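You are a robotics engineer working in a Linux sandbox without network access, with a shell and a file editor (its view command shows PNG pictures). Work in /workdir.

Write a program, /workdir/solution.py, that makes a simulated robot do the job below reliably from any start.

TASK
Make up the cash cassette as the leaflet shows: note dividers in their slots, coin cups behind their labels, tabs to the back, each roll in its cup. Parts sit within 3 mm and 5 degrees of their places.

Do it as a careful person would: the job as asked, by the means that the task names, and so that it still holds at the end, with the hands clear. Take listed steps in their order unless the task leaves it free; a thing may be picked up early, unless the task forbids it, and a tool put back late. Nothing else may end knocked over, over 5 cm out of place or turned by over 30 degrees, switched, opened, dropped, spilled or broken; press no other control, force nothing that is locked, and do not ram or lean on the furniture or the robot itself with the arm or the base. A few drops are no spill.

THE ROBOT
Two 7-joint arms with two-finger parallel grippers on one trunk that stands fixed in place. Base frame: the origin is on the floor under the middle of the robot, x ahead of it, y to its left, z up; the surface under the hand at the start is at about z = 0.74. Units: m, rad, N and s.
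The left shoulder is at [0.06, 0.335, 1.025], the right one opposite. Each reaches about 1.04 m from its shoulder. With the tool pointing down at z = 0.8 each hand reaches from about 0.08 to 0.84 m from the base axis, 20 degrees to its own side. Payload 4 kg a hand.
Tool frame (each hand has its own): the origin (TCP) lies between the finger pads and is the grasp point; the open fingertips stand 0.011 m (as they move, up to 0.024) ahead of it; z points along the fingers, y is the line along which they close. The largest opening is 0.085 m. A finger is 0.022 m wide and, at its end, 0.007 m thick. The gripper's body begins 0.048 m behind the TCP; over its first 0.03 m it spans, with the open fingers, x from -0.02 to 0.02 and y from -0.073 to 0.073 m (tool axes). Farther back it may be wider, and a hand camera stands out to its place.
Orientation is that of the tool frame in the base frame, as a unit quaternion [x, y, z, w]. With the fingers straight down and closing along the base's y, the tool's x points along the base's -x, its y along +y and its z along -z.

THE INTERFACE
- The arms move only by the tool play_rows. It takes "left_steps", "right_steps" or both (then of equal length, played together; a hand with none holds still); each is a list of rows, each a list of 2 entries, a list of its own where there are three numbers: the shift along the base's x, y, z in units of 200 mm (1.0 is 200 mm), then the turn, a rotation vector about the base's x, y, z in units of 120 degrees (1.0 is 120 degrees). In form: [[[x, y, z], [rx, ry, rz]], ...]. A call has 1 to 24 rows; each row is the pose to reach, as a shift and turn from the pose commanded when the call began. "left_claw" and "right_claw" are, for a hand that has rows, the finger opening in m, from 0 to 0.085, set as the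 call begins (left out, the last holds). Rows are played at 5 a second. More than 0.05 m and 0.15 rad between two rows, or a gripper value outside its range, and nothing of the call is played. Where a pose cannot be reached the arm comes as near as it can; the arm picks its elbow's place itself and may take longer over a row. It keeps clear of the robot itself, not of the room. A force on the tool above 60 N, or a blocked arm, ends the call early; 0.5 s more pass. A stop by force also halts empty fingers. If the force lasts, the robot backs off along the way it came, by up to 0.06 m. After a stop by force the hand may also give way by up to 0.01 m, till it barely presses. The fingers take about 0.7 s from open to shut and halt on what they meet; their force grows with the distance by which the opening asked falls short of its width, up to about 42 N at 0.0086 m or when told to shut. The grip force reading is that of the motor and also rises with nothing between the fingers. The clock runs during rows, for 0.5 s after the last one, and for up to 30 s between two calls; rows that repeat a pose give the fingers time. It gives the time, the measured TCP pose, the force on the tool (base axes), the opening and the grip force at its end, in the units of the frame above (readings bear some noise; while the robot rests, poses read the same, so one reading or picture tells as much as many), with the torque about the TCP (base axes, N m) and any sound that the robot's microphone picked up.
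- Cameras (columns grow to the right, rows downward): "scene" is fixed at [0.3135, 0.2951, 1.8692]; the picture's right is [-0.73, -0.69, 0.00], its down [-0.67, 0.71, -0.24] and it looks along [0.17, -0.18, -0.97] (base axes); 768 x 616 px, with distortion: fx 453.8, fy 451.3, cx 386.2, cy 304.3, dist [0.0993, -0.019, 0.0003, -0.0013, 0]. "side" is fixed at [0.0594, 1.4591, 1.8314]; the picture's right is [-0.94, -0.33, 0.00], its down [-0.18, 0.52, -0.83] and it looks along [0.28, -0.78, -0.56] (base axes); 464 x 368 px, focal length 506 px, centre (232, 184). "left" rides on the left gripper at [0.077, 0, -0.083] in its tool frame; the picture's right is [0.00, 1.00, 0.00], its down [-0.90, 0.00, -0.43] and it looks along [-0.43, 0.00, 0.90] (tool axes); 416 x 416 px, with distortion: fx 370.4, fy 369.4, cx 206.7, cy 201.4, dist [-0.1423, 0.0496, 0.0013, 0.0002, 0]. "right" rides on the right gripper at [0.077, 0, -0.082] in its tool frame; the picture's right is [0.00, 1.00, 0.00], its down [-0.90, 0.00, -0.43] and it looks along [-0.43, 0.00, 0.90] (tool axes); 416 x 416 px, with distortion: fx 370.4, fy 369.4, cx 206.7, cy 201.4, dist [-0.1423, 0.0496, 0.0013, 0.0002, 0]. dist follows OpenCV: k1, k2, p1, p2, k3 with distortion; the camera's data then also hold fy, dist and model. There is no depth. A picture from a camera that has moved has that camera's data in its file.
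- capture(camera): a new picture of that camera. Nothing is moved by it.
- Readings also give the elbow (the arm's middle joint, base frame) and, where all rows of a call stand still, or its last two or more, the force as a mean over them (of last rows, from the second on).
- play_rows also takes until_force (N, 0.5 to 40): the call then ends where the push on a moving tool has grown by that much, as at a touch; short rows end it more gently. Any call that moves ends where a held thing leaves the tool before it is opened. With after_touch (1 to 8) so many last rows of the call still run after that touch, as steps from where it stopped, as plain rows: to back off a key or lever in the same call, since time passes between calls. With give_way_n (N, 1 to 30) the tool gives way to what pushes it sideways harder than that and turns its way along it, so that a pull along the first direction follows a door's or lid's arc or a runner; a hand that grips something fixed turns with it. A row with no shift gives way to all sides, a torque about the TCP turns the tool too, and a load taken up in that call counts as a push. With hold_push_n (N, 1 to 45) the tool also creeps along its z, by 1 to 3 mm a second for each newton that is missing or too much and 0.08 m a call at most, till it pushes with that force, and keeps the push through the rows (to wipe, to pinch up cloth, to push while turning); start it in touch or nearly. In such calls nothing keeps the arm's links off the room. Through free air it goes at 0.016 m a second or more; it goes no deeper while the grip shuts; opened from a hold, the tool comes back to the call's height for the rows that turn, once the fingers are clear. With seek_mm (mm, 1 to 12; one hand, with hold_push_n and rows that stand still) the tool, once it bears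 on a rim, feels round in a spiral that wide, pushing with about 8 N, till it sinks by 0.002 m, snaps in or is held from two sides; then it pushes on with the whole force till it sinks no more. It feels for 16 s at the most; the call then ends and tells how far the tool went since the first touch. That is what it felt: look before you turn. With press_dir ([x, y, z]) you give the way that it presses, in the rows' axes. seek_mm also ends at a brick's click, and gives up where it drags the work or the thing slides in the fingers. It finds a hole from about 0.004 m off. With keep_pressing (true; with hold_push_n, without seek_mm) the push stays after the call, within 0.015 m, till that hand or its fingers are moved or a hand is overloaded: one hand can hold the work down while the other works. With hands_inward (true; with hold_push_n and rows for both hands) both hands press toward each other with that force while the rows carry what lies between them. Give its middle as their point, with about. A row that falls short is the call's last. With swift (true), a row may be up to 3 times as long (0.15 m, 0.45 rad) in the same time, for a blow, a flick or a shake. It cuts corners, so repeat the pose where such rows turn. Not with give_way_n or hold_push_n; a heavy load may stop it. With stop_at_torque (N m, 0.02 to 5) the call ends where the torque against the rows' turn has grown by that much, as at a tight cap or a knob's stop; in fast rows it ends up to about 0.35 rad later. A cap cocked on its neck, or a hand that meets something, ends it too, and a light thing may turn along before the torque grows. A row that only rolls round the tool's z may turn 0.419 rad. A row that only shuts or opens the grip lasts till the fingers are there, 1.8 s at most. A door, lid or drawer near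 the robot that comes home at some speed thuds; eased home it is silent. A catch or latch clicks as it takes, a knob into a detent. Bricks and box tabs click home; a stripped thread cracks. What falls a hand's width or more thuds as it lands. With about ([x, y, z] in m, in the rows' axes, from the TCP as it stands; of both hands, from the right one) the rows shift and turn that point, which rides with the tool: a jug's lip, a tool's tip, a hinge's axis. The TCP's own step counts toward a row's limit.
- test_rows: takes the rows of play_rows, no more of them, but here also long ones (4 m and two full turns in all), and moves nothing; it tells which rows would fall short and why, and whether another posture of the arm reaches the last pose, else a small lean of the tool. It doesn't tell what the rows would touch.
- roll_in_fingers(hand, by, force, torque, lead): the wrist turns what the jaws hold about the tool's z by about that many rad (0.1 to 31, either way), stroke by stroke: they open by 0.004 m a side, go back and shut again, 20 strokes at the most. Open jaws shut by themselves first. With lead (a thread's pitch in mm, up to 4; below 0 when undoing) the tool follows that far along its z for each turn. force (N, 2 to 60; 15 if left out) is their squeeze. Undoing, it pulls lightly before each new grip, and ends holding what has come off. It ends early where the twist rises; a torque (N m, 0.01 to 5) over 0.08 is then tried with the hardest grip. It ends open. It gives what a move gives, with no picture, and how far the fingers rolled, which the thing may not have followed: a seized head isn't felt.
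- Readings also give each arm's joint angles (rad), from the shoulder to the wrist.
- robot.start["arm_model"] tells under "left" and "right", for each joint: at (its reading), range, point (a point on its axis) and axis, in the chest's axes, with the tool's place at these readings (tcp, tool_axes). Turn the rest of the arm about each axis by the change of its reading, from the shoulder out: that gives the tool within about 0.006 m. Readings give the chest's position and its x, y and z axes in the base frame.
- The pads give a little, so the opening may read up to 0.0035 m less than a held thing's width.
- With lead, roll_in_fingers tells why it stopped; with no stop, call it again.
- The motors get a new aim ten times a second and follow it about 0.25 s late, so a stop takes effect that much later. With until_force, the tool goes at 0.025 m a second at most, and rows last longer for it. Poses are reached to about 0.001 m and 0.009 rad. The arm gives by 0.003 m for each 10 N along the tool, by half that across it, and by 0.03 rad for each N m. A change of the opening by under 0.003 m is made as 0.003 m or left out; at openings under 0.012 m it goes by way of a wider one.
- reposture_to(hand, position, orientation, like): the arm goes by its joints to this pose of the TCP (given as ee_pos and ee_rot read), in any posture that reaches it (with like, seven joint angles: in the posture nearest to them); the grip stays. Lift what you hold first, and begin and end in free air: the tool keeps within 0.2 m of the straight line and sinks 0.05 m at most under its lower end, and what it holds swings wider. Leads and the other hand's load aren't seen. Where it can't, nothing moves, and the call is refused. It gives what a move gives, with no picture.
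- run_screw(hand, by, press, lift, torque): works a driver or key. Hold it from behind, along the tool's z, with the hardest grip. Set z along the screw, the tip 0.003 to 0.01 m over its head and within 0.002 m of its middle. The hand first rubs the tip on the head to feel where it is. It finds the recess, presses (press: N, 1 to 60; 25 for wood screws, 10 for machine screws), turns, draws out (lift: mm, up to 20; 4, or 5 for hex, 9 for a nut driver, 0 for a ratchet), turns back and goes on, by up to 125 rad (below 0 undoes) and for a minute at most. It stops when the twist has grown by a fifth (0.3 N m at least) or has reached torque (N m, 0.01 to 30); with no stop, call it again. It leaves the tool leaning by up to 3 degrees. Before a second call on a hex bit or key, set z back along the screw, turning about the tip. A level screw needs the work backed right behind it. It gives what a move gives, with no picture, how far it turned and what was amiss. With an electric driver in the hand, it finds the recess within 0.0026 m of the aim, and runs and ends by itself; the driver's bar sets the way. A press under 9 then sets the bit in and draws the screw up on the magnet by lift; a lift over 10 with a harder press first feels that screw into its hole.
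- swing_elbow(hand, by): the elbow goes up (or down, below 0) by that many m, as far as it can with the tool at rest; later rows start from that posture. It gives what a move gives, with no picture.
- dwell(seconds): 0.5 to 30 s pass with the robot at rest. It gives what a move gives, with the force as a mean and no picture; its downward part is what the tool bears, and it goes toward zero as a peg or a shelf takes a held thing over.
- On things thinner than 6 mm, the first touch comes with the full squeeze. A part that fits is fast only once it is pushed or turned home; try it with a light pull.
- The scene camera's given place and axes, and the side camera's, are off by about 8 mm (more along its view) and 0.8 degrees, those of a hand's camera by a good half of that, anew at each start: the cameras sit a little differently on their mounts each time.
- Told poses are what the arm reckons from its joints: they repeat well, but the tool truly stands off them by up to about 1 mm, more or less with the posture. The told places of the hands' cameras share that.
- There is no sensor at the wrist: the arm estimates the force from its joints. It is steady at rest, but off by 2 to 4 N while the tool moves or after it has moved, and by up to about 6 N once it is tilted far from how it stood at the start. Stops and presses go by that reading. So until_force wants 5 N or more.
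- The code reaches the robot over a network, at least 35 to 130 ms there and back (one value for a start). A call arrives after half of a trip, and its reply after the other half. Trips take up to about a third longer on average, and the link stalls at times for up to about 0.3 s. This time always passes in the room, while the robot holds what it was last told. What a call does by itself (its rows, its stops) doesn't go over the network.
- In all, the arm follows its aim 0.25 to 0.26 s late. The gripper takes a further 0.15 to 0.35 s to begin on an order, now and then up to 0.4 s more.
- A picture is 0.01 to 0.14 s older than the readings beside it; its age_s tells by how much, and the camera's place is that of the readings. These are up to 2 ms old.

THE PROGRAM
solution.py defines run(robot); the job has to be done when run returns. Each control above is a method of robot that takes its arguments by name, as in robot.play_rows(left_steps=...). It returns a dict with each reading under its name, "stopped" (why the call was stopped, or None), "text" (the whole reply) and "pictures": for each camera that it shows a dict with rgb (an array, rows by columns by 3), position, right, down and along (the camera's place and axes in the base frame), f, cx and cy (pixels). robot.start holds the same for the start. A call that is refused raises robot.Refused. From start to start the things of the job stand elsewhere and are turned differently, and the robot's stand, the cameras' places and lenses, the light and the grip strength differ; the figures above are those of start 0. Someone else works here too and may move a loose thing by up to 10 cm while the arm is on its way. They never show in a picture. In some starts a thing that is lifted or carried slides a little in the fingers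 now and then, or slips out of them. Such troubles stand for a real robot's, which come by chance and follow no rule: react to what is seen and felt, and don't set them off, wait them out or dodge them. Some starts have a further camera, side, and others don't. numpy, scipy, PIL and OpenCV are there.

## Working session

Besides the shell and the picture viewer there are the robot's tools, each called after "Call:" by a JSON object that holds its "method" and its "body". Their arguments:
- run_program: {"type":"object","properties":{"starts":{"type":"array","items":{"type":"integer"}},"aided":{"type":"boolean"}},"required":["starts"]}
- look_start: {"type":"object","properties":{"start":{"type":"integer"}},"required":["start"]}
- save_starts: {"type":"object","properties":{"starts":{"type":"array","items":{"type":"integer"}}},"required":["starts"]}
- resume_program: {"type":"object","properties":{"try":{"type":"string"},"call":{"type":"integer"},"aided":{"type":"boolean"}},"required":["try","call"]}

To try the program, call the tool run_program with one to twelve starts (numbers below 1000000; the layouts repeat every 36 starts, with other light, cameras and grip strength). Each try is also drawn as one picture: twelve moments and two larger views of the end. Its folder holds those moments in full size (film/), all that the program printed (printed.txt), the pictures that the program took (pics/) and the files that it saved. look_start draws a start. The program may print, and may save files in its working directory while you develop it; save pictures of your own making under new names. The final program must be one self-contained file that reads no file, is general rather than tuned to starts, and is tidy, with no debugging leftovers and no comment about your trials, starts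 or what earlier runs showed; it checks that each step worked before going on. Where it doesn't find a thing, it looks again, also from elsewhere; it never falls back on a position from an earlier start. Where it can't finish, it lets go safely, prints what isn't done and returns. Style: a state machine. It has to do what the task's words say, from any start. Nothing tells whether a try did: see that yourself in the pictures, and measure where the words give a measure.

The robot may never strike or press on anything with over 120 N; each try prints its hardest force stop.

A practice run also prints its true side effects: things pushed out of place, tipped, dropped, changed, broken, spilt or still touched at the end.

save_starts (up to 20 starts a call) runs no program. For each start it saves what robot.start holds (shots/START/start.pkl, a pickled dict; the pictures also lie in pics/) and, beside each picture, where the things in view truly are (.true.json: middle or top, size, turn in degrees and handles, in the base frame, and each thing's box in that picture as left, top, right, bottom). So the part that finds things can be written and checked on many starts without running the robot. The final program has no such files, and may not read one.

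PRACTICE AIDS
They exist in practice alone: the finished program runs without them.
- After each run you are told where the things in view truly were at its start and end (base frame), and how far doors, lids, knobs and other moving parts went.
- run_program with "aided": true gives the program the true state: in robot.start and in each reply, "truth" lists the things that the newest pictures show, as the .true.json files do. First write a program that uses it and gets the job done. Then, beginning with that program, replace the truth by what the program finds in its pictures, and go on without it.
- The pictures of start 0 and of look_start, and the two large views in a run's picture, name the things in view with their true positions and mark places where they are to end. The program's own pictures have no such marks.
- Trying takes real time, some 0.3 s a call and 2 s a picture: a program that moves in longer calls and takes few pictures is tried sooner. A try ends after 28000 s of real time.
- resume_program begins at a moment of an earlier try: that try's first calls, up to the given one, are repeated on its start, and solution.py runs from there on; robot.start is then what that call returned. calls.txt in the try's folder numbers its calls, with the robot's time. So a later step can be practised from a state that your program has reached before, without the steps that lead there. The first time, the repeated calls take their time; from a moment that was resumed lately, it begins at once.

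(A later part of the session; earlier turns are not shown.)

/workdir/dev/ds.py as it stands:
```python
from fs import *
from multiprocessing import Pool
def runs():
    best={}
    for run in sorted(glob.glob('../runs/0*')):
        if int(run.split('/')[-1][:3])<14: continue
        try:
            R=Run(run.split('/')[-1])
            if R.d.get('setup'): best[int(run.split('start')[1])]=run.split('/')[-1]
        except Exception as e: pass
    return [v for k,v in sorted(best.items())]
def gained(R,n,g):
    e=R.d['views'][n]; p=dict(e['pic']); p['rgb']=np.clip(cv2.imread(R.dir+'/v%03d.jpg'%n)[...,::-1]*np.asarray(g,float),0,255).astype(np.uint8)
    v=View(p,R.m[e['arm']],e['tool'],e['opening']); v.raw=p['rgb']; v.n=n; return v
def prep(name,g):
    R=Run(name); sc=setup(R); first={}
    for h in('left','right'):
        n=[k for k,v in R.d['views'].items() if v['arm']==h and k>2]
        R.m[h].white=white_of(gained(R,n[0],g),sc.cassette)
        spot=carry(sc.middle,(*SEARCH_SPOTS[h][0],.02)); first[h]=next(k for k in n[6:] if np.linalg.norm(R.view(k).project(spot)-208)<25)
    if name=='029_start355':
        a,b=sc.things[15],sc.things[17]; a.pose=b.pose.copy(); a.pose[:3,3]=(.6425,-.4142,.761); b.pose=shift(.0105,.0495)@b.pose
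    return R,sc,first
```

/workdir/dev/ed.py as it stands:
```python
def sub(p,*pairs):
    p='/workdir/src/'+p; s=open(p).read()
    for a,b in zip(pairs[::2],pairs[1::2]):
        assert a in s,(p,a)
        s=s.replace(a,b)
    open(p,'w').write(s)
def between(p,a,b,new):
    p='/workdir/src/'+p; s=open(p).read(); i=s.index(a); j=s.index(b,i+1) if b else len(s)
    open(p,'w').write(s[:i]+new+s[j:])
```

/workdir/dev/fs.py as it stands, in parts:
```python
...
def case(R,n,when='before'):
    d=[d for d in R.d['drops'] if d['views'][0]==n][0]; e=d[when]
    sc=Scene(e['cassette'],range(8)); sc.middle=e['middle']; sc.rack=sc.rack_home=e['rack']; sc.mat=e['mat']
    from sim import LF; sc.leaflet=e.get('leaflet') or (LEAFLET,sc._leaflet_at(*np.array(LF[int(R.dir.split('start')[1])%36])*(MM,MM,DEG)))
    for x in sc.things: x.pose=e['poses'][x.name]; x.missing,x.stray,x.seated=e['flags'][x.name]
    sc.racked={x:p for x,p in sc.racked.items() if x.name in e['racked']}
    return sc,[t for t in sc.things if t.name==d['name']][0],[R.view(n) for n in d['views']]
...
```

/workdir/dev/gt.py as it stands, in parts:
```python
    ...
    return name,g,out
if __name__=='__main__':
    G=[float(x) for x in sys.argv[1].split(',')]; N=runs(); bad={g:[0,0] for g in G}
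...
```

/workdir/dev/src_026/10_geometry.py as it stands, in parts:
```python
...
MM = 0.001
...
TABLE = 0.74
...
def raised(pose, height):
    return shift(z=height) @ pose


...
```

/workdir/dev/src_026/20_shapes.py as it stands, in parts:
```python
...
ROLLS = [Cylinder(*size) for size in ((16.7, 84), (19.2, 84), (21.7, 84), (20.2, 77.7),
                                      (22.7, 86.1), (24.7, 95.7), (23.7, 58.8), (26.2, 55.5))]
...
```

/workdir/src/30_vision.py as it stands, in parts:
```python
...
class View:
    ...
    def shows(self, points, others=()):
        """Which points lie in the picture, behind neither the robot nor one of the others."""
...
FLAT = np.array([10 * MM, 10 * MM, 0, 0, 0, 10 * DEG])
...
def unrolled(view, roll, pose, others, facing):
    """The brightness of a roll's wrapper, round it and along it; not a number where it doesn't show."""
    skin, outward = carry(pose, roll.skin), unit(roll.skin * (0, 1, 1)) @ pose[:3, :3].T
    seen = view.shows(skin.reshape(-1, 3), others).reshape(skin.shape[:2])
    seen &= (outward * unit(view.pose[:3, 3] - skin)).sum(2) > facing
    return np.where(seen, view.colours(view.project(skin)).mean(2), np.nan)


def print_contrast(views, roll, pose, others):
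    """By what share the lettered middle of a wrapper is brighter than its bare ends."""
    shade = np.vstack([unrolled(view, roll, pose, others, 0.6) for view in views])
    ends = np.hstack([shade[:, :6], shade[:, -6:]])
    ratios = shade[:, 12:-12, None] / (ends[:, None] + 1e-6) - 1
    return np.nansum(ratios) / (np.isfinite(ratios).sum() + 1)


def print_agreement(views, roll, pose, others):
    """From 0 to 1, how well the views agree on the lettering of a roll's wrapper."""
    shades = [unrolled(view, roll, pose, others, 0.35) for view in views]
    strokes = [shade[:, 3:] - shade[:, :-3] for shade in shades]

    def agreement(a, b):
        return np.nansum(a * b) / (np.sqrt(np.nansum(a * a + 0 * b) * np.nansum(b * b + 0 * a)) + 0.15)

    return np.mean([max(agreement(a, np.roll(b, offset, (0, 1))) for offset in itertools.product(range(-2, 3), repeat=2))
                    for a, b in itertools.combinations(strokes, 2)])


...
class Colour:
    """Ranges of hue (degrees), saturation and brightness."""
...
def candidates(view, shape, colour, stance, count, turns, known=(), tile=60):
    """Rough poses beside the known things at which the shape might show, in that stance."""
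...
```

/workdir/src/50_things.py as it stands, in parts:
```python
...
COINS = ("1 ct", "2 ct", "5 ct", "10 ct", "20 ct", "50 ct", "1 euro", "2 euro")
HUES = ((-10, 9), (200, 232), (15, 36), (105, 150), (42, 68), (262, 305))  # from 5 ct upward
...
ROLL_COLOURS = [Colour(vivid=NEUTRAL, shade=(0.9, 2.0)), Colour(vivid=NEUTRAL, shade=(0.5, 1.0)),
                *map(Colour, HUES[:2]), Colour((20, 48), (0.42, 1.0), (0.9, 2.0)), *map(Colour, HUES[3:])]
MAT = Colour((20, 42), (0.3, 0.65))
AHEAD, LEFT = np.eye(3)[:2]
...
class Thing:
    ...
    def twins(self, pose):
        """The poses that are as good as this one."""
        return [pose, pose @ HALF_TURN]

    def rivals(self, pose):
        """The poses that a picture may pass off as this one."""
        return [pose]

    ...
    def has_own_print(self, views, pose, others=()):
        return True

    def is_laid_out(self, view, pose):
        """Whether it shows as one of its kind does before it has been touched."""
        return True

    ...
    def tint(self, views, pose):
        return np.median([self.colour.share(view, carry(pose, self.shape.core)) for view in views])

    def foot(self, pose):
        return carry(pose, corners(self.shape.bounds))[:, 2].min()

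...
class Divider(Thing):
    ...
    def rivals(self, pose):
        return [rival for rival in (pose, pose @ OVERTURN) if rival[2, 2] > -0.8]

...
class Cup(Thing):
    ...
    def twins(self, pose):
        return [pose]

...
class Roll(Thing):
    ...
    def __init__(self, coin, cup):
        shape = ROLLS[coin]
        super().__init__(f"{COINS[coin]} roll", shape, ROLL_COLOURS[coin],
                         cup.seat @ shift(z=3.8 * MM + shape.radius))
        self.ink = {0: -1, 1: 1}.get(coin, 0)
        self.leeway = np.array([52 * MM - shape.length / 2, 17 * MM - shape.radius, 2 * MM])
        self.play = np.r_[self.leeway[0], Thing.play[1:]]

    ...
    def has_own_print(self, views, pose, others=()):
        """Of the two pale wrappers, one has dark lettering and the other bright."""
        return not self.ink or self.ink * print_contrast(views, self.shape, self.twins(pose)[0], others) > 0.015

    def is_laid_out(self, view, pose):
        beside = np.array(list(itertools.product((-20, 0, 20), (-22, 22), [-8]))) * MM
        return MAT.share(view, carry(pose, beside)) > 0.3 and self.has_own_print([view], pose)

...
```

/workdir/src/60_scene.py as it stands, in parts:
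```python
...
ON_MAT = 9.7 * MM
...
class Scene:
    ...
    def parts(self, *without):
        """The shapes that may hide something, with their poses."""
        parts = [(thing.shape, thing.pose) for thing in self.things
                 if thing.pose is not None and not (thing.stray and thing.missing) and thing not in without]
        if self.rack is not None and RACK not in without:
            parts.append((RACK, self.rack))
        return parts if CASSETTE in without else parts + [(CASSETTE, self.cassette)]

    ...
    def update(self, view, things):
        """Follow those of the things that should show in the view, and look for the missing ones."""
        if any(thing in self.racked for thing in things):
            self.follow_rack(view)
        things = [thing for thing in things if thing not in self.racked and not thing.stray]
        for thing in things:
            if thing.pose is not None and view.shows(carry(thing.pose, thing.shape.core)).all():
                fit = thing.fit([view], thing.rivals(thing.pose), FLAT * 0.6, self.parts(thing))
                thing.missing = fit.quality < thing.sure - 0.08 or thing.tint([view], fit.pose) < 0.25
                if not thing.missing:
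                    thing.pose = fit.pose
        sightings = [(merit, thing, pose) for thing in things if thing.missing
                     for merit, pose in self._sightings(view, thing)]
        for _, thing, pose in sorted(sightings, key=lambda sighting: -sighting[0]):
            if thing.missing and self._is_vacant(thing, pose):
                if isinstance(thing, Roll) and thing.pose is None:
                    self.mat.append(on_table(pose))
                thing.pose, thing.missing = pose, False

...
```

View /workdir/view/a.png

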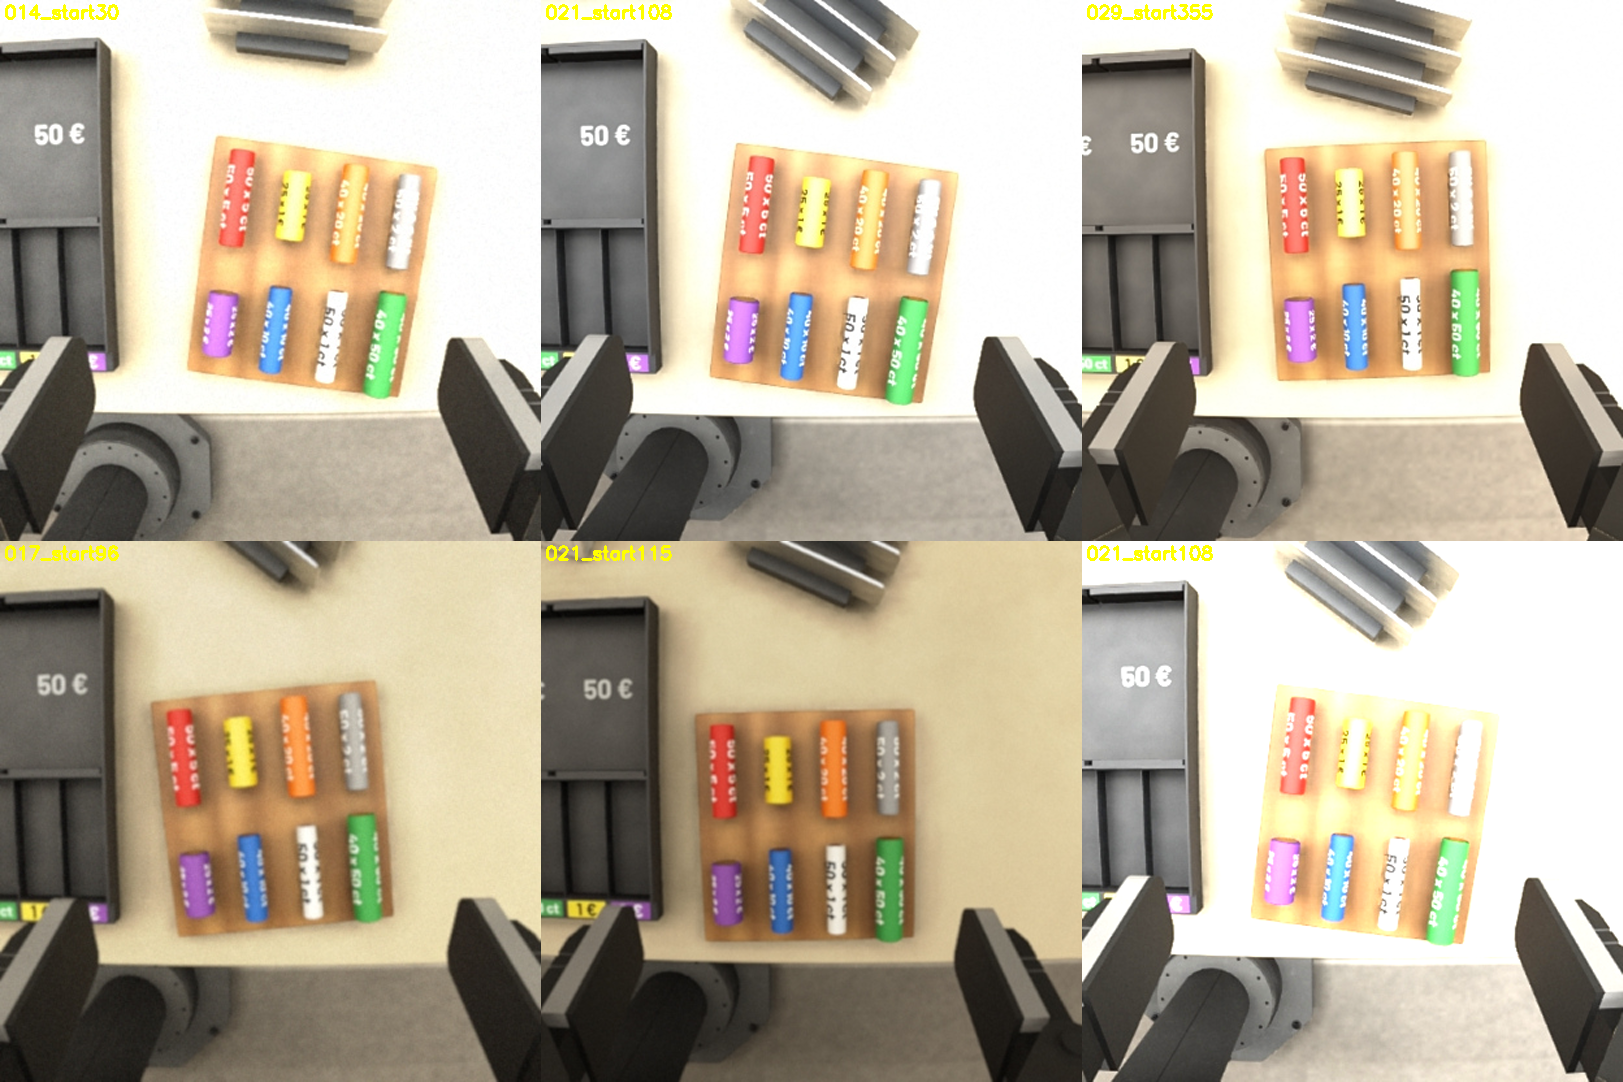

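```bash
cd /workdir/dev && cat > e.py <<'EOF'
from ed import *
f='../src/50_things.py'
sub(f,'''                *map(Colour, HUES[:2]), Colour((20, 48), (0.42, 1.0), (0.9, 2.0)), *map(Colour, HUES[3:])]
''','''                *map(Colour, HUES[:2]), Colour((20, 54), (0.33, 1.0), (0.9, 2.0)), Colour(HUES[3]),
                Colour(HUES[4], (0.22, 1.0)), Colour(HUES[5])]
# How much brighter its lettering makes a wrapper; glare washes grey out to white, and orange to yellow.
LETTERING = {0: (-1.0, -0.015), 1: (0.015, 9.0), 4: (0.015, 9.0), 6: (-1.0, 0.015)}
''',
'''        self.ink = {0: -1, 1: 1}.get(coin, 0)
''','''        self.lettering = LETTERING.get(coin, (-1.0, 9.0))
''',
'''        """Of the two pale wrappers, one has dark lettering and the other bright."""
        return not self.ink or self.ink * print_contrast(views, self.shape, self.twins(pose)[0], others) > 0.015
''','''        return self.lettering[0] < print_contrast(views, self.shape, self.twins(pose)[0], others) < self.lettering[1]
''')
EOF
python3 e.py; cat > t.py <<'EOF'
from ds import *
def job(a):
    name,g,ks=a; out=[]
    R,sc,first=prep(name,g); v=gained(R,first['right'],g)
    ref={t.name:t.pose for t in sc.things}
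    for t in sc.things[3:]: t.pose=None; t.missing=True
    for k in ks:
        t=sc.things[11+k]
        stance = raised(t.stance, TABLE + ON_MAT - t.foot(t.stance))
        known = [(o.shape, o.pose) for o in sc.things if not o.missing]
        for pose in candidates(v,t.shape,t.colour,stance,5,t.turns,known):
            fit=t.fit([v],t.rivals(pose),FLAT*.7,known)
            nn=min((np.linalg.norm(p[:2,3]-fit.pose[:2,3]),n) for n,p in ref.items() if p is not None)
            if fit.quality>.55: out.append('%s %s %s: near %s %.0f q%.2f sh%.2f tint%.2f laid%d pc%.3f'%(name,g,t.name,nn[1],nn[0]/MM,fit.quality,fit.share,t.tint([v],fit.pose),t.is_laid_out(v,fit.pose),print_contrast([v],t.shape,fit.pose,())))
    return '\n'.join(out)
with Pool(2) as P:
    for o in P.imap(job,[('014_start30',1,(4,6)),('021_start108',1,(4,6)),('029_start355',1,(4,6)),('017_start96',1,(4,6,)),('021_start115',1,(0,4,6)),('021_start108',1.15,(1,4,6)),('029_start355',1.15,(1,4,6))]): print(o)
EOF
OMP_NUM_THREADS=1 python3 t.py
```

```text
014_start30 1 20 ct roll: near 20 ct roll 2 q0.90 sh1.00 tint0.98 laid1 pc0.073
014_start30 1 20 ct roll: near 20 ct roll 2 q0.90 sh1.00 tint0.98 laid1 pc0.073
014_start30 1 20 ct roll: near 20 ct roll 25 q0.78 sh1.00 tint1.00 laid0 pc-0.019
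014_start30 1 20 ct roll: near 1 euro roll 42 q0.63 sh1.00 tint0.83 laid1 pc0.130
014_start30 1 1 euro roll: near 1 euro roll 1 q0.92 sh1.00 tint0.96 laid1 pc-0.035
014_start30 1 1 euro roll: near 1 euro roll 1 q0.93 sh1.00 tint0.96 laid1 pc-0.035
014_start30 1 1 euro roll: near 20 ct roll 13 q0.85 sh1.00 tint0.96 laid0 pc0.021
014_start30 1 1 euro roll: near 20 ct roll 12 q0.82 sh1.00 tint0.96 laid0 pc0.063
014_start30 1 1 euro roll: near 20 ct roll 18 q0.88 sh1.00 tint0.83 laid0 pc0.099
021_start108 1 20 ct roll: near 20 ct roll 2 q0.99 sh1.00 tint0.98 laid1 pc0.050
021_start108 1 20 ct roll: near 20 ct roll 2 q0.97 sh1.00 tint0.98 laid1 pc0.050
021_start108 1 20 ct roll: near 20 ct roll 14 q0.74 sh1.00 tint0.97 laid0 pc-0.012
021_start108 1 20 ct roll: near 20 ct roll 15 q0.76 sh1.00 tint0.97 laid0 pc-0.011
021_start108 1 20 ct roll: near 1 euro roll 45 q0.68 sh1.00 tint0.92 laid0 pc-0.011
021_start108 1 1 euro roll: near 1 euro roll 1 q0.97 sh1.00 tint0.99 laid1 pc-0.038
021_start108 1 1 euro roll: near 1 euro roll 1 q0.98 sh1.00 tint0.99 laid1 pc-0.038
021_start108 1 1 euro roll: near 20 ct roll 22 q0.83 sh1.00 tint0.89 laid1 pc-0.004
021_start108 1 1 euro roll: near 20 ct roll 12 q0.87 sh1.00 tint0.99 laid0 pc0.049
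021_start108 1 1 euro roll: near 20 ct roll 12 q0.87 sh1.00 tint0.99 laid0 pc0.047
029_start355 1 20 ct roll: near 20 ct roll 1 q0.85 sh1.00 tint0.66 laid1 pc0.048
029_start355 1 20 ct roll: near 1 euro roll 42 q0.64 sh1.00 tint0.75 laid1 pc0.097
029_start355 1 20 ct roll: near 5 ct roll 44 q0.73 sh1.00 tint0.71 laid0 pc-0.002
029_start355 1 20 ct roll: near 20 ct roll 26 q0.72 sh1.00 tint0.81 laid0 pc0.009
029_start355 1 20 ct roll: near 20 ct roll 41 q0.55 sh1.00 tint0.80 laid1 pc0.024
029_start355 1 1 euro roll: near 20 ct roll 15 q0.80 sh1.00 tint0.94 laid0 pc0.045
029_start355 1 1 euro roll: near 20 ct roll 15 q0.58 sh1.00 tint0.94 laid0 pc0.035
029_start355 1 1 euro roll: near middle note divider 64 q0.59 sh1.00 tint0.79 laid0 pc0.075
029_start355 1 1 euro roll: near 1 euro roll 1 q0.97 sh1.00 tint0.55 laid1 pc-0.044
029_start355 1 1 euro roll: near 20 ct roll 13 q0.68 sh1.00 tint0.85 laid0 pc0.017
017_start96 1 20 ct roll: near 20 ct roll 1 q1.00 sh1.00 tint1.00 laid1 pc0.090
017_start96 1 20 ct roll: near 20 ct roll 25 q0.72 sh1.00 tint0.82 laid0 pc0.010
017_start96 1 20 ct roll: near 1 euro roll 45 q0.73 sh1.00 tint0.81 laid0 pc-0.039
017_start96 1 1 euro roll: near 1 euro roll 4 q0.65 sh1.00 tint1.00 laid1 pc-0.060
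017_start96 1 1 euro roll: near 1 euro roll 1 q0.58 sh1.00 tint0.99 laid0 pc0.070
017_start96 1 1 euro roll: near 1 euro roll 0 q0.63 sh1.00 tint0.99 laid0 pc0.105
021_start115 1 1 ct roll: near 1 ct roll 5 q0.64 sh1.00 tint0.85 laid1 pc-0.119
021_start115 1 20 ct roll: near 20 ct roll 1 q1.00 sh1.00 tint1.00 laid1 pc0.123
021_start115 1 20 ct roll: near 20 ct roll 1 q1.00 sh1.00 tint1.00 laid1 pc0.123
021_start115 1 20 ct roll: near 1 euro roll 46 q0.68 sh1.00 tint0.48 laid0 pc-0.033
021_start115 1 1 euro roll: near 1 euro roll 1 q0.63 sh1.00 tint1.00 laid1 pc-0.055
021_start115 1 1 euro roll: near 1 euro roll 3 q0.70 sh1.00 tint1.00 laid1 pc-0.041
021_start115 1 1 euro roll: near 2 euro roll 171 q0.75 sh0.32 tint0.63 laid0 pc0.811
021_start108 1.15 2 ct roll: near 2 ct roll 1 q0.91 sh1.00 tint1.00 laid0 pc0.008
021_start108 1.15 2 ct roll: near 1 ct roll 2 q0.76 sh1.00 tint1.00 laid0 pc-0.085
021_start108 1.15 2 ct roll: near 2 ct roll 1 q0.91 sh1.00 tint1.00 laid0 pc0.008
021_start108 1.15 2 ct roll: near right note divider 11 q0.78 sh0.64 tint0.99 laid0 pc0.004
021_start108 1.15 2 ct roll: near 1 ct roll 2 q0.76 sh1.00 tint1.00 laid0 pc-0.085
021_start108 1.15 20 ct roll: near 1 ct roll 21 q0.56 sh1.00 tint1.00 laid0 pc-0.056
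021_start108 1.15 20 ct roll: near 1 ct roll 21 q0.56 sh1.00 tint1.00 laid0 pc-0.056
021_start108 1.15 20 ct roll: near 20 ct roll 24 q0.68 sh1.00 tint0.90 laid0 pc-0.046
021_start108 1.15 20 ct roll: near 20 ct roll 24 q0.68 sh1.00 tint0.90 laid0 pc-0.046
021_start108 1.15 20 ct roll: near 1 ct roll 20 q0.72 sh1.00 tint0.68 laid0 pc-0.085
021_start108 1.15 1 euro roll: near 20 ct roll 22 q0.85 sh1.00 tint0.98 laid1 pc-0.012
021_start108 1.15 1 euro roll: near 20 ct roll 12 q0.85 sh1.00 tint1.00 laid0 pc0.048
021_start108 1.15 1 euro roll: near 20 ct roll 12 q0.87 sh1.00 tint1.00 laid0 pc0.050
021_start108 1.15 1 euro roll: near 20 ct roll 22 q0.83 sh1.00 tint0.98 laid1 pc-0.011
021_start108 1.15 1 euro roll: near 1 euro roll 1 q0.92 sh1.00 tint0.70 laid1 pc-0.029
029_start355 1.15 2 ct roll: near 2 ct roll 0 q0.96 sh1.00 tint1.00 laid0 pc0.014
029_start355 1.15 2 ct roll: near 1 ct roll 1 q0.82 sh1.00 tint1.00 laid0 pc-0.093
029_start355 1.15 20 ct roll: near 2 ct roll 22 q0.55 sh1.00 tint0.85 laid0 pc-0.063
029_start355 1.15 20 ct roll: near 5 ct roll 16 q0.60 sh1.00 tint0.64 laid0 pc-0.016
029_start355 1.15 20 ct roll: near 1 euro roll 24 q0.63 sh1.00 tint0.86 laid0 pc-0.089
029_start355 1.15 1 euro roll: near 20 ct roll 12 q0.78 sh1.00 tint0.82 laid0 pc0.057
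029_start355 1.15 1 euro roll: near 20 ct roll 39 q0.62 sh1.00 tint0.85 laid1 pc-0.034
029_start355 1.15 1 euro roll: near middle note divider 65 q0.55 sh1.00 tint0.76 laid0 pc0.052
029_start355 1.15 1 euro roll: near 20 ct roll 15 q0.62 sh1.00 tint0.66 laid0 pc0.093
```

```bash
cd /workdir/dev && cat hook.py | head -120
```

```text
# ================= development hooks
import pickle as _pk, time as _time, traceback as _tb
np.set_printoptions(suppress=True,precision=1,linewidth=200)
_log=open('log.txt','w',buffering=1); _N={'view':0,'call':0,'job':None,'truth':None}
def LOG(*a): print(*a,file=_log)
_NAMES=dict(zip(COINS,['one cent','two cent','five cent','ten cent','twenty cent','fifty cent','one euro','two euro']))
def _six(p): return untwist(p)/[MM,MM,MM,DEG,DEG,DEG]
def _truths(thing):
    n='note divider' if isinstance(thing,Divider) else _NAMES[thing.name.rsplit(' ',1)[0]]+' '+thing.name.rsplit(' ',1)[1]
    return [t for t in _N['truth'] or [] if t['name']==n] or [t for t in _N.get('last',{}).values() if t['name']==n]
def _vs_truth(thing,pose):
    T=_N['truth']
    if not T or pose is None: return ''
    n='note divider' if isinstance(thing,Divider) else _NAMES[thing.name.rsplit(' ',1)[0]]+' '+thing.name.rsplit(' ',1)[1]
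    c=carry(pose,thing.shape.bounds.mean(0)); T=[t for t in T if t['name']==n]
    if not T: return ''
    t=min(T,key=lambda t:np.linalg.norm(c-t['centre']))
    return 'err%s yaw%.0f tilt%s'%((c-t['centre'])/MM,wrap(heading(pose)/DEG-t['yaw']-90*(n[0]!='n'),thing.turns*10),t['tilt'])
class _Robot:
    def __init__(s,r): s._r=r; s.start=r.start; s.Refused=r.Refused
    def __getattr__(s,n):
        f=getattr(s._r,n)
        def g(**k):
            _N['call']+=1
            try: o=f(**k)
            except s.Refused as e: LOG('   REFUSED',n,e); raise
            if o.get('truth'): _N['truth']=o['truth']; _N.setdefault('last',{}).update({t['name']:t for t in o['truth']})
            if n=='capture': _N['pic']=o['pictures'][k['camera']]
            elif o.get('stopped') or 'reach' in o['text'] or 'sound' in o['text'].lower() or 'heard' in o['text'].lower():
                LOG('   #%d'%_N['call'],'STOP',o.get('stopped'),'|',' '.join(l for l in o['text'].split('\n') if not l.startswith(('left_','right_','chest','time_s')))[:300])
            if n=='reposture_to': LOG('   reposture',k['hand'])
            return o
        return g
def _wrap(cls,name,after):
    f=getattr(cls,name)
    def g(self,*a,**k):
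        r=f(self,*a,**k); after(self,r,*a,**k); return r
    setattr(cls,name,g)
def _a_look(arm,v):
    _N['view']+=1; v.n=_N['view']; p=dict(_N['pic'],position=v.told[:3,3].copy()); rgb=p.pop('rgb')
    cv2.imwrite('v%03d.jpg'%v.n,np.asarray(rgb)[...,::-1],[cv2.IMWRITE_JPEG_QUALITY,97,cv2.IMWRITE_JPEG_SAMPLING_FACTOR,cv2.IMWRITE_JPEG_SAMPLING_FACTOR_444])
    _N.setdefault('views',{})[v.n]=dict(pic=p,tool=arm.pose,opening=arm.opening,arm=arm.name,truth=_N['truth'],call=_N['call'])
_wrap(Arm,'look',_a_look)
def _a_feel(arm,r,*goals,**k):
    if not r: LOG('   feel stop: off',(arm.pose[:3,3]-goals[-1][:3,3])/MM,'F',arm.read('contact_force'),'w %.1f'%(arm.opening/MM))
_wrap(Arm,'feel',_a_feel)
_wrap(Arm,'set_fingers',lambda arm,r,o:LOG('   fingers %.0f: w %.1f f %.0f F'%(o/MM,arm.opening/MM,arm.read('grip_force')),arm.read('contact_force')))
def _a_fit(t,fit,views,poses,span,others,guesses=1,play=0.):
    J=_N['job']; pose=poses[0]
    if J.thing is t and not t.missing and _N['state'] not in ('hunt','inspect','review'):
        LOG('   fit v%d q%.2f s%.2f tint%.2f d'%(views[0].n,fit.quality,fit.share,t.tint(views,fit.pose)),_six(inverse(pose)@fit.pose),_vs_truth(t,fit.pose))
        _N.setdefault('fits',[]).append(dict(views=[(v.n,v.told,v.covers) for v in views],name=t.name,start=pose,pose=fit.pose,span=span,play=play,q=fit.quality,state=_N['state'],seat=t.seat,cassette=J.scene.cassette,grasp=J.plan and J.plan.grasp.pose,poses={x.name:x.pose for x in J.scene.things},rack=J.scene.rack))
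_wrap(Thing,'fit',_a_fit)
_wrap(Scene,'_sight_cassette',lambda s,f,v,*a:LOG('   %s v%d q%.2f s%.2f'%('anchor' if f.quality>.55 else 'WEAK CASSETTE',v[0].n,f.quality,f.share),_six(inverse(s.middle)@f.pose)))
_wrap(Scene,'follow_rack',lambda s,r,v:LOG('   rack v%d'%v.n,[d.missing for d in s.racked][:1],None if s.rack is None else _six(s.rack)[[0,1,5]],[_vs_truth(d,d.pose) for d in s.racked][:1]))
_wrap(Scene,'update',lambda s,r,v,things:any(t.missing for t in things) and LOG('   update v%d missing'%v.n,[t.name for t in things if t.missing]))
def _a_cal(J,r,arm):
    LOG('   cal',arm.name,None if r[0] is None else _six(r[0])[[0,1,5]],_six(arm.mount.error),np.round(arm.mount.white*100),r[1])
_wrap(Job,'calibrate_camera',_a_cal)
def _gs(p):
    g=p.grasp; return '%s w%.0f tip%s z%s'%(p.arm.name[0],g.width/MM,np.rint(carry(g.pose,(0,0,tip_reach(g.width)))/MM).astype(int),np.round(g.pose[:3,2],1))
def _snap(s): return dict(poses={x.name:x.pose for x in s.things},flags={x.name:(x.missing,x.stray,x.seated) for x in s.things},racked=[x.name for x in s.racked],rack=s.rack,cassette=s.cassette,middle=s.middle,mat=list(s.mat),leaflet=s.leaflet)
_survey0=Scene.survey
def _survey(s,V,w):
    d=dict(name=w.name,views=[v.n for v in V],before=_snap(s)); r=_survey0(s,V,w); d['after']=_snap(s); _N.setdefault('drops',[]).append(d)
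    for t in r:
        if t is w or d['before']['flags'][t.name]!=d['after']['flags'][t.name]:
            LOG('   survey v%d'%V[0].n,t.name,'MISSING' if t.missing else ('seated' if t.seated else 'stray %s up%s'%(np.rint(carry(inverse(s.cassette),t.middle(t.pose))/MM),t.pose[2,:3]))+' q%.2f '%refine(V,t.shape,t.pose,FREE*1e-3,s.parts(t),(2,)).quality+_vs_truth(t,t.pose).split(' yaw')[0])
    return r
Scene.survey=_survey
def _state(name):
    f=getattr(Job,name)
    def g(J):
        t=_time.process_time(); c=_N['call']; _N['state']=name[3:]
        r=f(J); x=''
        if name=='on_choose' and r in(State.FIND,State.HUNT): LOG('%s try %d #%d t%.0f'%(J.thing.name.upper(),J.thing.tries,c,J.arm.readings['time_s']))
        if J.thing: _N.setdefault('story',{}).setdefault(J.thing.name,[]).append(name[3:]+'>'+r.name)
        if name=='on_plan' and r is State.GRASP:
            x=_gs(J.plan)+(' => '+_gs(J.plan.relay) if J.plan.relay else '')+' cost%.1f'%J.plan.cost
        if name=='on_set_up' and J.scene: x='\n      '.join(['']+[t.name+' '+_vs_truth(t,t.pose) for t in J.scene.things if _vs_truth(t,t.pose)])
        if name=='on_set_up' and J.scene: _N['setup']=_snap(J.scene); LOG('   leaflet',J.scene.leaflet[0] is LEAFLET,_six(inverse(J.scene.middle)@J.scene.leaflet[1]@turn(y=-LEAFLET_LEAN))[[0,1,5]])
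        if name=='on_drag': x='stroke%s %s'%(J.drag.stroke/MM,'bear' if J.drag.bearing else 'push')
        if name=='on_check' and J.thing.pose is not None: x='off %.1f mm %.1f deg'%tuple(np.array(J.thing.off_seat())/(MM,DEG))
        if name in('on_lower','on_carry'): x='F%s w%.1f'%(J.arm.read('contact_force'),J.arm.opening/MM)+(' TWISTED %s'%J.arm.read('joint angles') if J.arm.is_twisted() else '')
        if name not in('on_choose','on_release'): LOG(' %s>%s #%d cpu%.1f'%(name[3:],r.name,_N['call'],_time.process_time()-t),x)
        if name=='on_choose' and J.thing and STOP_AT and J.thing.name==STOP_AT: return State.RETURN_RACK
        return r
    setattr(Job,name,g)
for _n in [n for n in dir(Job) if n.startswith('on_')]: _state(_n)
STOP_AT=None
_CODE={'carry>SET_DOWN':'d','align>SET_DOWN':'a','lower>SET_DOWN':'l','hand_over>SET_DOWN':'X','hand_over>CARRY':'H','grasp>CHOOSE':'g','plan>CHOOSE':'N','check>HUNT':'c','lower>ALIGN':'b','pull_rack>CHOOSE':'p','pull_rack>PLAN':'P','find>HUNT':'F','hunt>CHOOSE':'.','drag>CHOOSE':'n','drag>CHECK':'m','align>SEEK_CASSETTE':'S','check>SEEK_CASSETTE':'s','choose>REVIEW':'r'}
#EXTRA
def run(robot):
    J=None
    try:
        J=_N['job']=Job(_Robot(robot)); J.run()
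    except Exception:
        LOG(_tb.format_exc()); print(_tb.format_exc()[-400:])
    if J and J.scene: print('t%.0f'%J.arm.readings['time_s'],'; '.join(n.replace(' note divider','D').replace(' ','')+':'+w for n,e in _N.get('story',{}).items() for w in [''.join(_CODE.get(k,'') for k in e)] if w))
    _pk.dump(dict(setup=_N.get('setup'),drops=_N.get('drops'),views=_N.get('views'),fits=_N.get('fits'),cassette=J.scene and J.scene.cassette,mounts={n:(a.mount.error,a.mount.white) for n,a in J.arms.items()}),open('data.pkl','wb'))
```

```bash
cd /workdir/dev && cat > ink.py <<'EOF'
from ds import *
import warnings; warnings.simplefilter('ignore')
def meas(views,roll,pose,others):
    shade=np.vstack([unrolled(v,roll,pose,others,0.6) for v in views])
    pc=print_contrast(views,roll,pose,others)
    ends=np.fmin(np.nanmean(shade[:,:6],1),np.nanmean(shade[:,-6:],1))
    dk=np.nanpercentile(shade[:,12:-12]/ends[:,None]-1,6)
    return pc,dk
def job(name):
    out=[]
    try: R=Run(name); R.d['setup']['cassette']
    except Exception: return out
    for g in (1,1.15):
        try: R,sc,first=prep(name,g)
        except StopIteration: continue
        v=gained(R,first['right'],g)
        for k,t in enumerate(sc.things[11:]):
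            if t.pose is not None and name!='014_start30': out.append(('far',g,k,name,v.n,*meas([v],t.shape,t.pose,())))
        seen=set()
        for f in R.d['fits'] or []:
            if f['state']=='find' and f['name'].endswith('roll') and f['q']>.7 and f['name'] not in seen and name not in('014_start30','029_start355'):
                seen.add(f['name']); k=COINS.index(f['name'][:-5]); v=gained(R,f['views'][0][0],g)
                out.append(('close',g,k,name,v.n,*meas([v],ROLLS[k],f['pose'],())))
    if int(name[:3])>=22 and name!='029_start355':
      for d in R.d['drops'] or []:
        n=d['name']
        if n.endswith('roll') and d['after']['flags'][n][1] and not d['after']['flags'][n][0]:
            sc,t,V=case(R,d['views'][0],'after')
            out.append(('stray',1,COINS.index(n[:-5]),name,V[0].n,*meas(V,t.shape,t.twins(t.pose)[0],sc.parts(t))))
    return out
if __name__=='__main__':
    N=[r.split('/')[-1] for r in sorted(glob.glob('../runs/0*')) if int(r.split('/')[-1][:3])>=14]
    with Pool(2) as P: O=sum(P.map(job,N),[])
    pickle.dump(O,open('ink.pkl','wb'))
    for kind,g in (('far',1),('far',1.15),('close',1),('close',1.15),('stray',1)):
        for k in range(8):
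            a=np.array([o[5:] for o in O if o[:3]==(kind,g,k)])
            if len(a): print(kind,g,COINS[k],len(a),'pc',np.nanpercentile(a[:,0],(0,3,50,97,100)).round(3)*100,'dk',np.nanpercentile(a[:,1],(0,3,50,97,100))*100)
EOF
OMP_NUM_THREADS=1 timeout 560 python3 ink.py
```

```text
far 1 1 ct 115 pc [-16.2 -16.  -13.4  -9.5  22.7] dk [-57.89 -54.81 -42.27 -33.24   1.96]
far 1 2 ct 115 pc [ 2.9  4.8  9.2 12.4 13.1] dk [-2.04 -1.8  -0.19  1.53  1.95]
far 1 5 ct 115 pc [13.9 14.7 19.2 23.9 25.2] dk [-1.48 -0.96  0.61  1.43  2.02]
far 1 10 ct 115 pc [ 6.6  8.1 11.5 15.1 15.6] dk [-3.24 -2.25 -0.59  1.16  1.57]
far 1 20 ct 115 pc [ 4.6  5.1  7.8 10.6 12.2] dk [-1.53 -0.94  0.28  1.1   1.47]
far 1 50 ct 115 pc [ 9.1 12.4 17.1 21.9 23.9] dk [-1.56 -0.49  0.65  1.73  1.94]
far 1 1 euro 115 pc [-7.4 -6.8 -5.2 -3.9 -3.2] dk [-39.36 -36.02 -27.86 -20.94 -16.48]
far 1 2 euro 115 pc [2.2 3.5 5.4 7.9 8.5] dk [-2.96 -1.79 -0.34  0.81  1.02]
far 1.15 1 ct 115 pc [-15.9 -15.4 -11.7  -6.3  21.7] dk [-55.71 -53.17 -39.65 -25.58   1.99]
far 1.15 2 ct 115 pc [ 0.6  3.6  8.3 11.7 12.8] dk [-2.08 -1.81 -0.17  1.46  1.98]
far 1.15 5 ct 115 pc [14.5 15.2 19.4 23.7 24.6] dk [-1.41 -0.94  0.93  1.81  1.9 ]
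far 1.15 10 ct 115 pc [ 6.8  7.5 11.1 15.  15.5] dk [-3.22 -2.1  -0.37  1.06  1.58]
far 1.15 20 ct 115 pc [ 5.2  5.6  8.4 11.  12.1] dk [-1.33 -0.57  0.51  1.2   1.35]
far 1.15 50 ct 115 pc [ 8.1 11.3 16.6 22.  24.1] dk [-1.55 -0.49  0.65  1.74  1.82]
far 1.15 1 euro 115 pc [-7.1 -6.5 -4.6 -2.6 -1.8] dk [-38.07 -35.35 -26.18 -15.62 -10.39]
far 1.15 2 euro 115 pc [1.5 2.9 5.3 7.8 8.4] dk [-2.51 -1.82 -0.33  0.79  1.05]
close 1 1 ct 68 pc [-16.9 -16.1 -13.5 -10.6   1.4] dk [-74.26 -70.21 -57.84 -46.45 -39.03]
close 1 2 ct 67 pc [ 5.6  6.2  9.3 12.2 13.6] dk [-0.45  0.41  1.78  2.59  2.9 ]
close 1 5 ct 67 pc [15.1 15.7 20.  24.2 26.3] dk [0.55 1.32 2.47 3.46 3.89]
close 1 10 ct 67 pc [ 8.4  8.6 11.5 15.6 16.3] dk [-1.69 -0.83  0.89  1.98  2.14]
close 1 20 ct 67 pc [ 6.3  6.5  8.6 11.1 11.5] dk [0.92 1.48 2.1  3.01 3.25]
close 1 50 ct 67 pc [ 8.6  9.6 14.4 18.5 20.5] dk [0.97 1.05 2.82 3.89 4.54]
close 1 1 euro 67 pc [-4.8 -4.7 -3.9 -3.3 -2.6] dk [-40.35 -38.22 -30.77 -23.67 -22.37]
close 1 2 euro 65 pc [2.2 2.6 4.8 6.6 7.3] dk [-0.92 -0.01  1.47  2.31  2.75]
close 1.15 1 ct 68 pc [-16.9 -16.1 -12.3  -8.2   1.4] dk [-74.41 -68.41 -54.4  -41.21 -35.45]
close 1.15 2 ct 67 pc [ 1.9  3.6  8.1 11.3 13.6] dk [-0.52  0.08  1.73  2.57  2.91]
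close 1.15 5 ct 67 pc [15.4 15.8 19.2 24.2 25.3] dk [0.46 1.37 2.26 3.2  3.57]
close 1.15 10 ct 67 pc [ 7.3  7.7 10.9 15.4 16.3] dk [-1.68 -0.82  0.87  1.94  2.19]
close 1.15 20 ct 67 pc [ 6.2  6.8  9.  11.3 11.5] dk [1.02 1.25 2.31 2.94 3.19]
close 1.15 50 ct 67 pc [ 7.7  9.2 13.3 18.3 20.6] dk [0.98 0.99 2.79 3.92 4.55]
close 1.15 1 euro 67 pc [-4.7 -4.6 -3.6 -2.1 -1.8] dk [-39.87 -37.71 -27.98 -16.99 -16.35]
close 1.15 2 euro 65 pc [1.9 1.9 4.  6.6 7.4] dk [-0.99 -0.02  1.41  2.29  2.73]
stray 1 1 ct 13 pc [-16.5 -16.3 -13.3 -10.5  -9.3] dk [-63.83 -63.58 -59.78 -50.05 -48.39]
stray 1 2 ct 19 pc [ 5.4  5.6  9.1 15.6 16.3] dk [-0.85 -0.84 -0.35  2.22  4.15]
stray 1 5 ct 11 pc [16.9 17.2 20.  27.4 29. ] dk [-1.04 -0.93 -0.19  1.3   1.38]
stray 1 10 ct 10 pc [10.8 11.4 15.4 21.9 23. ] dk [-0.84 -0.76 -0.2   1.25  1.49]
stray 1 20 ct 13 pc [ 6.7  6.9 10.3 15.  15.6] dk [-0.86 -0.77  0.36  6.29  9.29]
stray 1 50 ct 15 pc [ 9.7 10.2 15.4 43.8 56.4] dk [-0.86 -0.85 -0.08 16.21 26.55]
stray 1 1 euro 14 pc [-8.4 -7.9 -5.5 -2.  -1.3] dk [-49.28 -47.37 -38.15 -28.83 -28.74]
stray 1 2 euro 5 pc [4.7 4.9 7.3 9.6 9.7] dk [-1.53 -1.43 -0.44  0.73  0.87]
```

```bash
cd /workdir/dev && cat > e.py <<'EOF'
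from ed import *
f='../src/50_things.py'
sub(f,'''# How much brighter its lettering makes a wrapper; glare washes grey out to white, and orange to yellow.
LETTERING = {0: (-1.0, -0.015), 1: (0.015, 9.0), 4: (0.015, 9.0), 6: (-1.0, 0.015)}
''','''ROLL_LETTERING = (-1, 1, 1, 1, 1, 1, -1, 1)  # it tells them apart where glare turns grey white and orange yellow
''',
'''        self.lettering = LETTERING.get(coin, (-1.0, 9.0))
''','''        self.lettering = ROLL_LETTERING[coin]
''',
'''        return self.lettering[0] < print_contrast(views, self.shape, self.twins(pose)[0], others) < self.lettering[1]
''','''        return lettering_of(views, self.shape, self.twins(pose)[0], others) == self.lettering
''')
between('../src/30_vision.py','def print_contrast','def print_agreement','''def lettering_of(views, roll, pose, others):
    """-1 where a wrapper's lettering is darker than its bare ends, 1 where it is brighter, 0 where none shows."""
    shade = np.vstack([unrolled(view, roll, pose, others, 0.6) for view in views])
    ratios = shade[:, 12:-12] / (np.fmin(shade[:, :6].mean(1), shade[:, -6:].mean(1))[:, None] + 1e-6)
    enough = 0.06 * np.isfinite(ratios).sum()
    return -1 if (ratios < 0.925).sum() > enough else int((ratios > 1.02).sum() > enough)


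''')
sub('../src/60_scene.py','''                thing.missing = fit.quality < thing.sure - 0.08 or thing.tint([view], fit.pose) < 0.25
''','''                thing.missing = not (fit.quality > thing.sure - 0.08 and thing.tint([view], fit.pose) > 0.25
                                     and thing.has_own_print([view], fit.pose))
''')
EOF
cat ed.py; python3 e.py; grep -n -B1 -A10 'def lettering_of' ../src/30_vision.py; sed -i 's/print_contrast(\[v\]/lettering_of([v]/' t.py; OMP_NUM_THREADS=1 python3 t.py
```

```text
def sub(p,*pairs):
    p='/workdir/src/'+p; s=open(p).read()
    for a,b in zip(pairs[::2],pairs[1::2]):
        assert a in s,(p,a)
        s=s.replace(a,b)
    open(p,'w').write(s)
def between(p,a,b,new):
    p='/workdir/src/'+p; s=open(p).read(); i=s.index(a); j=s.index(b,i+1) if b else len(s)
    open(p,'w').write(s[:i]+new+s[j:])
263-
264:def lettering_of(views, roll, pose, others):
265-    """-1 where a wrapper's lettering is darker than its bare ends, 1 where it is brighter, 0 where none shows."""
266-    shade = np.vstack([unrolled(view, roll, pose, others, 0.6) for view in views])
267-    ratios = shade[:, 12:-12] / (np.fmin(shade[:, :6].mean(1), shade[:, -6:].mean(1))[:, None] + 1e-6)
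268-    enough = 0.06 * np.isfinite(ratios).sum()
269-    return -1 if (ratios < 0.925).sum() > enough else int((ratios > 1.02).sum() > enough)
270-
271-
272-def print_agreement(views, roll, pose, others):
273-    """From 0 to 1, how well the views agree on the lettering of a roll's wrapper."""
274-    shades = [unrolled(view, roll, pose, others, 0.35) for view in views]
014_start30 1 20 ct roll: near 20 ct roll 2 q0.90 sh1.00 tint0.98 laid1 pc1.000
014_start30 1 20 ct roll: near 20 ct roll 2 q0.90 sh1.00 tint0.98 laid1 pc1.000
014_start30 1 20 ct roll: near 20 ct roll 25 q0.78 sh1.00 tint1.00 laid0 pc-1.000
014_start30 1 20 ct roll: near 1 euro roll 42 q0.63 sh1.00 tint0.83 laid1 pc1.000
014_start30 1 1 euro roll: near 1 euro roll 1 q0.92 sh1.00 tint0.96 laid1 pc-1.000
014_start30 1 1 euro roll: near 1 euro roll 1 q0.93 sh1.00 tint0.96 laid1 pc-1.000
014_start30 1 1 euro roll: near 20 ct roll 13 q0.85 sh1.00 tint0.96 laid0 pc1.000
014_start30 1 1 euro roll: near 20 ct roll 12 q0.82 sh1.00 tint0.96 laid0 pc1.000
014_start30 1 1 euro roll: near 20 ct roll 18 q0.88 sh1.00 tint0.83 laid0 pc1.000
021_start108 1 20 ct roll: near 20 ct roll 2 q0.99 sh1.00 tint0.98 laid1 pc1.000
021_start108 1 20 ct roll: near 20 ct roll 2 q0.97 sh1.00 tint0.98 laid1 pc1.000
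021_start108 1 20 ct roll: near 20 ct roll 14 q0.74 sh1.00 tint0.97 laid0 pc-1.000
021_start108 1 20 ct roll: near 20 ct roll 15 q0.76 sh1.00 tint0.97 laid0 pc-1.000
021_start108 1 20 ct roll: near 1 euro roll 45 q0.68 sh1.00 tint0.92 laid0 pc-1.000
021_start108 1 1 euro roll: near 1 euro roll 1 q0.97 sh1.00 tint0.99 laid1 pc-1.000
021_start108 1 1 euro roll: near 1 euro roll 1 q0.98 sh1.00 tint0.99 laid1 pc-1.000
021_start108 1 1 euro roll: near 20 ct roll 22 q0.83 sh1.00 tint0.89 laid1 pc-1.000
021_start108 1 1 euro roll: near 20 ct roll 12 q0.87 sh1.00 tint0.99 laid0 pc1.000
021_start108 1 1 euro roll: near 20 ct roll 12 q0.87 sh1.00 tint0.99 laid0 pc1.000
029_start355 1 20 ct roll: near 20 ct roll 1 q0.85 sh1.00 tint0.66 laid1 pc1.000
029_start355 1 20 ct roll: near 1 euro roll 42 q0.64 sh1.00 tint0.75 laid1 pc1.000
029_start355 1 20 ct roll: near 5 ct roll 44 q0.73 sh1.00 tint0.71 laid0 pc-1.000
029_start355 1 20 ct roll: near 20 ct roll 26 q0.72 sh1.00 tint0.81 laid0 pc-1.000
029_start355 1 20 ct roll: near 20 ct roll 41 q0.55 sh1.00 tint0.80 laid1 pc1.000
029_start355 1 1 euro roll: near 20 ct roll 15 q0.80 sh1.00 tint0.94 laid0 pc1.000
029_start355 1 1 euro roll: near 20 ct roll 15 q0.58 sh1.00 tint0.94 laid1 pc-1.000
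029_start355 1 1 euro roll: near middle note divider 64 q0.59 sh1.00 tint0.79 laid0 pc1.000
029_start355 1 1 euro roll: near 1 euro roll 1 q0.97 sh1.00 tint0.55 laid1 pc-1.000
029_start355 1 1 euro roll: near 20 ct roll 13 q0.68 sh1.00 tint0.85 laid0 pc1.000
017_start96 1 20 ct roll: near 20 ct roll 1 q1.00 sh1.00 tint1.00 laid1 pc1.000
017_start96 1 20 ct roll: near 20 ct roll 25 q0.72 sh1.00 tint0.82 laid0 pc-1.000
017_start96 1 20 ct roll: near 1 euro roll 45 q0.73 sh1.00 tint0.81 laid0 pc-1.000
017_start96 1 1 euro roll: near 1 euro roll 4 q0.65 sh1.00 tint1.00 laid1 pc-1.000
017_start96 1 1 euro roll: near 1 euro roll 1 q0.58 sh1.00 tint0.99 laid1 pc-1.000
017_start96 1 1 euro roll: near 1 euro roll 0 q0.63 sh1.00 tint0.99 laid0 pc1.000
021_start115 1 1 ct roll: near 1 ct roll 5 q0.64 sh1.00 tint0.85 laid1 pc-1.000
021_start115 1 20 ct roll: near 20 ct roll 1 q1.00 sh1.00 tint1.00 laid1 pc1.000
021_start115 1 20 ct roll: near 20 ct roll 1 q1.00 sh1.00 tint1.00 laid1 pc1.000
021_start115 1 20 ct roll: near 1 euro roll 46 q0.68 sh1.00 tint0.48 laid0 pc-1.000
021_start115 1 1 euro roll: near 1 euro roll 1 q0.63 sh1.00 tint1.00 laid1 pc-1.000
021_start115 1 1 euro roll: near 1 euro roll 3 q0.70 sh1.00 tint1.00 laid1 pc-1.000
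021_start115 1 1 euro roll: near 2 euro roll 171 q0.75 sh0.32 tint0.63 laid0 pc1.000
021_start108 1.15 2 ct roll: near 2 ct roll 1 q0.91 sh1.00 tint1.00 laid1 pc1.000
021_start108 1.15 2 ct roll: near 1 ct roll 2 q0.76 sh1.00 tint1.00 laid0 pc-1.000
021_start108 1.15 2 ct roll: near 2 ct roll 1 q0.91 sh1.00 tint1.00 laid1 pc1.000
021_start108 1.15 2 ct roll: near right note divider 11 q0.78 sh0.64 tint0.99 laid0 pc1.000
021_start108 1.15 2 ct roll: near 1 ct roll 2 q0.76 sh1.00 tint1.00 laid0 pc-1.000
021_start108 1.15 20 ct roll: near 1 ct roll 21 q0.56 sh1.00 tint1.00 laid0 pc-1.000
021_start108 1.15 20 ct roll: near 1 ct roll 21 q0.56 sh1.00 tint1.00 laid0 pc-1.000
021_start108 1.15 20 ct roll: near 20 ct roll 24 q0.68 sh1.00 tint0.90 laid0 pc1.000
021_start108 1.15 20 ct roll: near 20 ct roll 24 q0.68 sh1.00 tint0.90 laid0 pc1.000
021_start108 1.15 20 ct roll: near 1 ct roll 20 q0.72 sh1.00 tint0.68 laid0 pc-1.000
021_start108 1.15 1 euro roll: near 20 ct roll 22 q0.85 sh1.00 tint0.98 laid1 pc-1.000
021_start108 1.15 1 euro roll: near 20 ct roll 12 q0.85 sh1.00 tint1.00 laid0 pc1.000
021_start108 1.15 1 euro roll: near 20 ct roll 12 q0.87 sh1.00 tint1.00 laid0 pc1.000
021_start108 1.15 1 euro roll: near 20 ct roll 22 q0.83 sh1.00 tint0.98 laid1 pc-1.000
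021_start108 1.15 1 euro roll: near 1 euro roll 1 q0.92 sh1.00 tint0.70 laid1 pc-1.000
029_start355 1.15 2 ct roll: near 2 ct roll 0 q0.96 sh1.00 tint1.00 laid1 pc1.000
029_start355 1.15 2 ct roll: near 1 ct roll 1 q0.82 sh1.00 tint1.00 laid0 pc-1.000
029_start355 1.15 20 ct roll: near 2 ct roll 22 q0.55 sh1.00 tint0.85 laid0 pc-1.000
029_start355 1.15 20 ct roll: near 5 ct roll 16 q0.60 sh1.00 tint0.64 laid0 pc1.000
029_start355 1.15 20 ct roll: near 1 euro roll 24 q0.63 sh1.00 tint0.86 laid0 pc-1.000
029_start355 1.15 1 euro roll: near 20 ct roll 12 q0.78 sh1.00 tint0.82 laid0 pc1.000
029_start355 1.15 1 euro roll: near 20 ct roll 39 q0.62 sh1.00 tint0.85 laid1 pc-1.000
029_start355 1.15 1 euro roll: near middle note divider 65 q0.55 sh1.00 tint0.76 laid0 pc1.000
029_start355 1.15 1 euro roll: near 20 ct roll 15 q0.62 sh1.00 tint0.66 laid0 pc1.000
```

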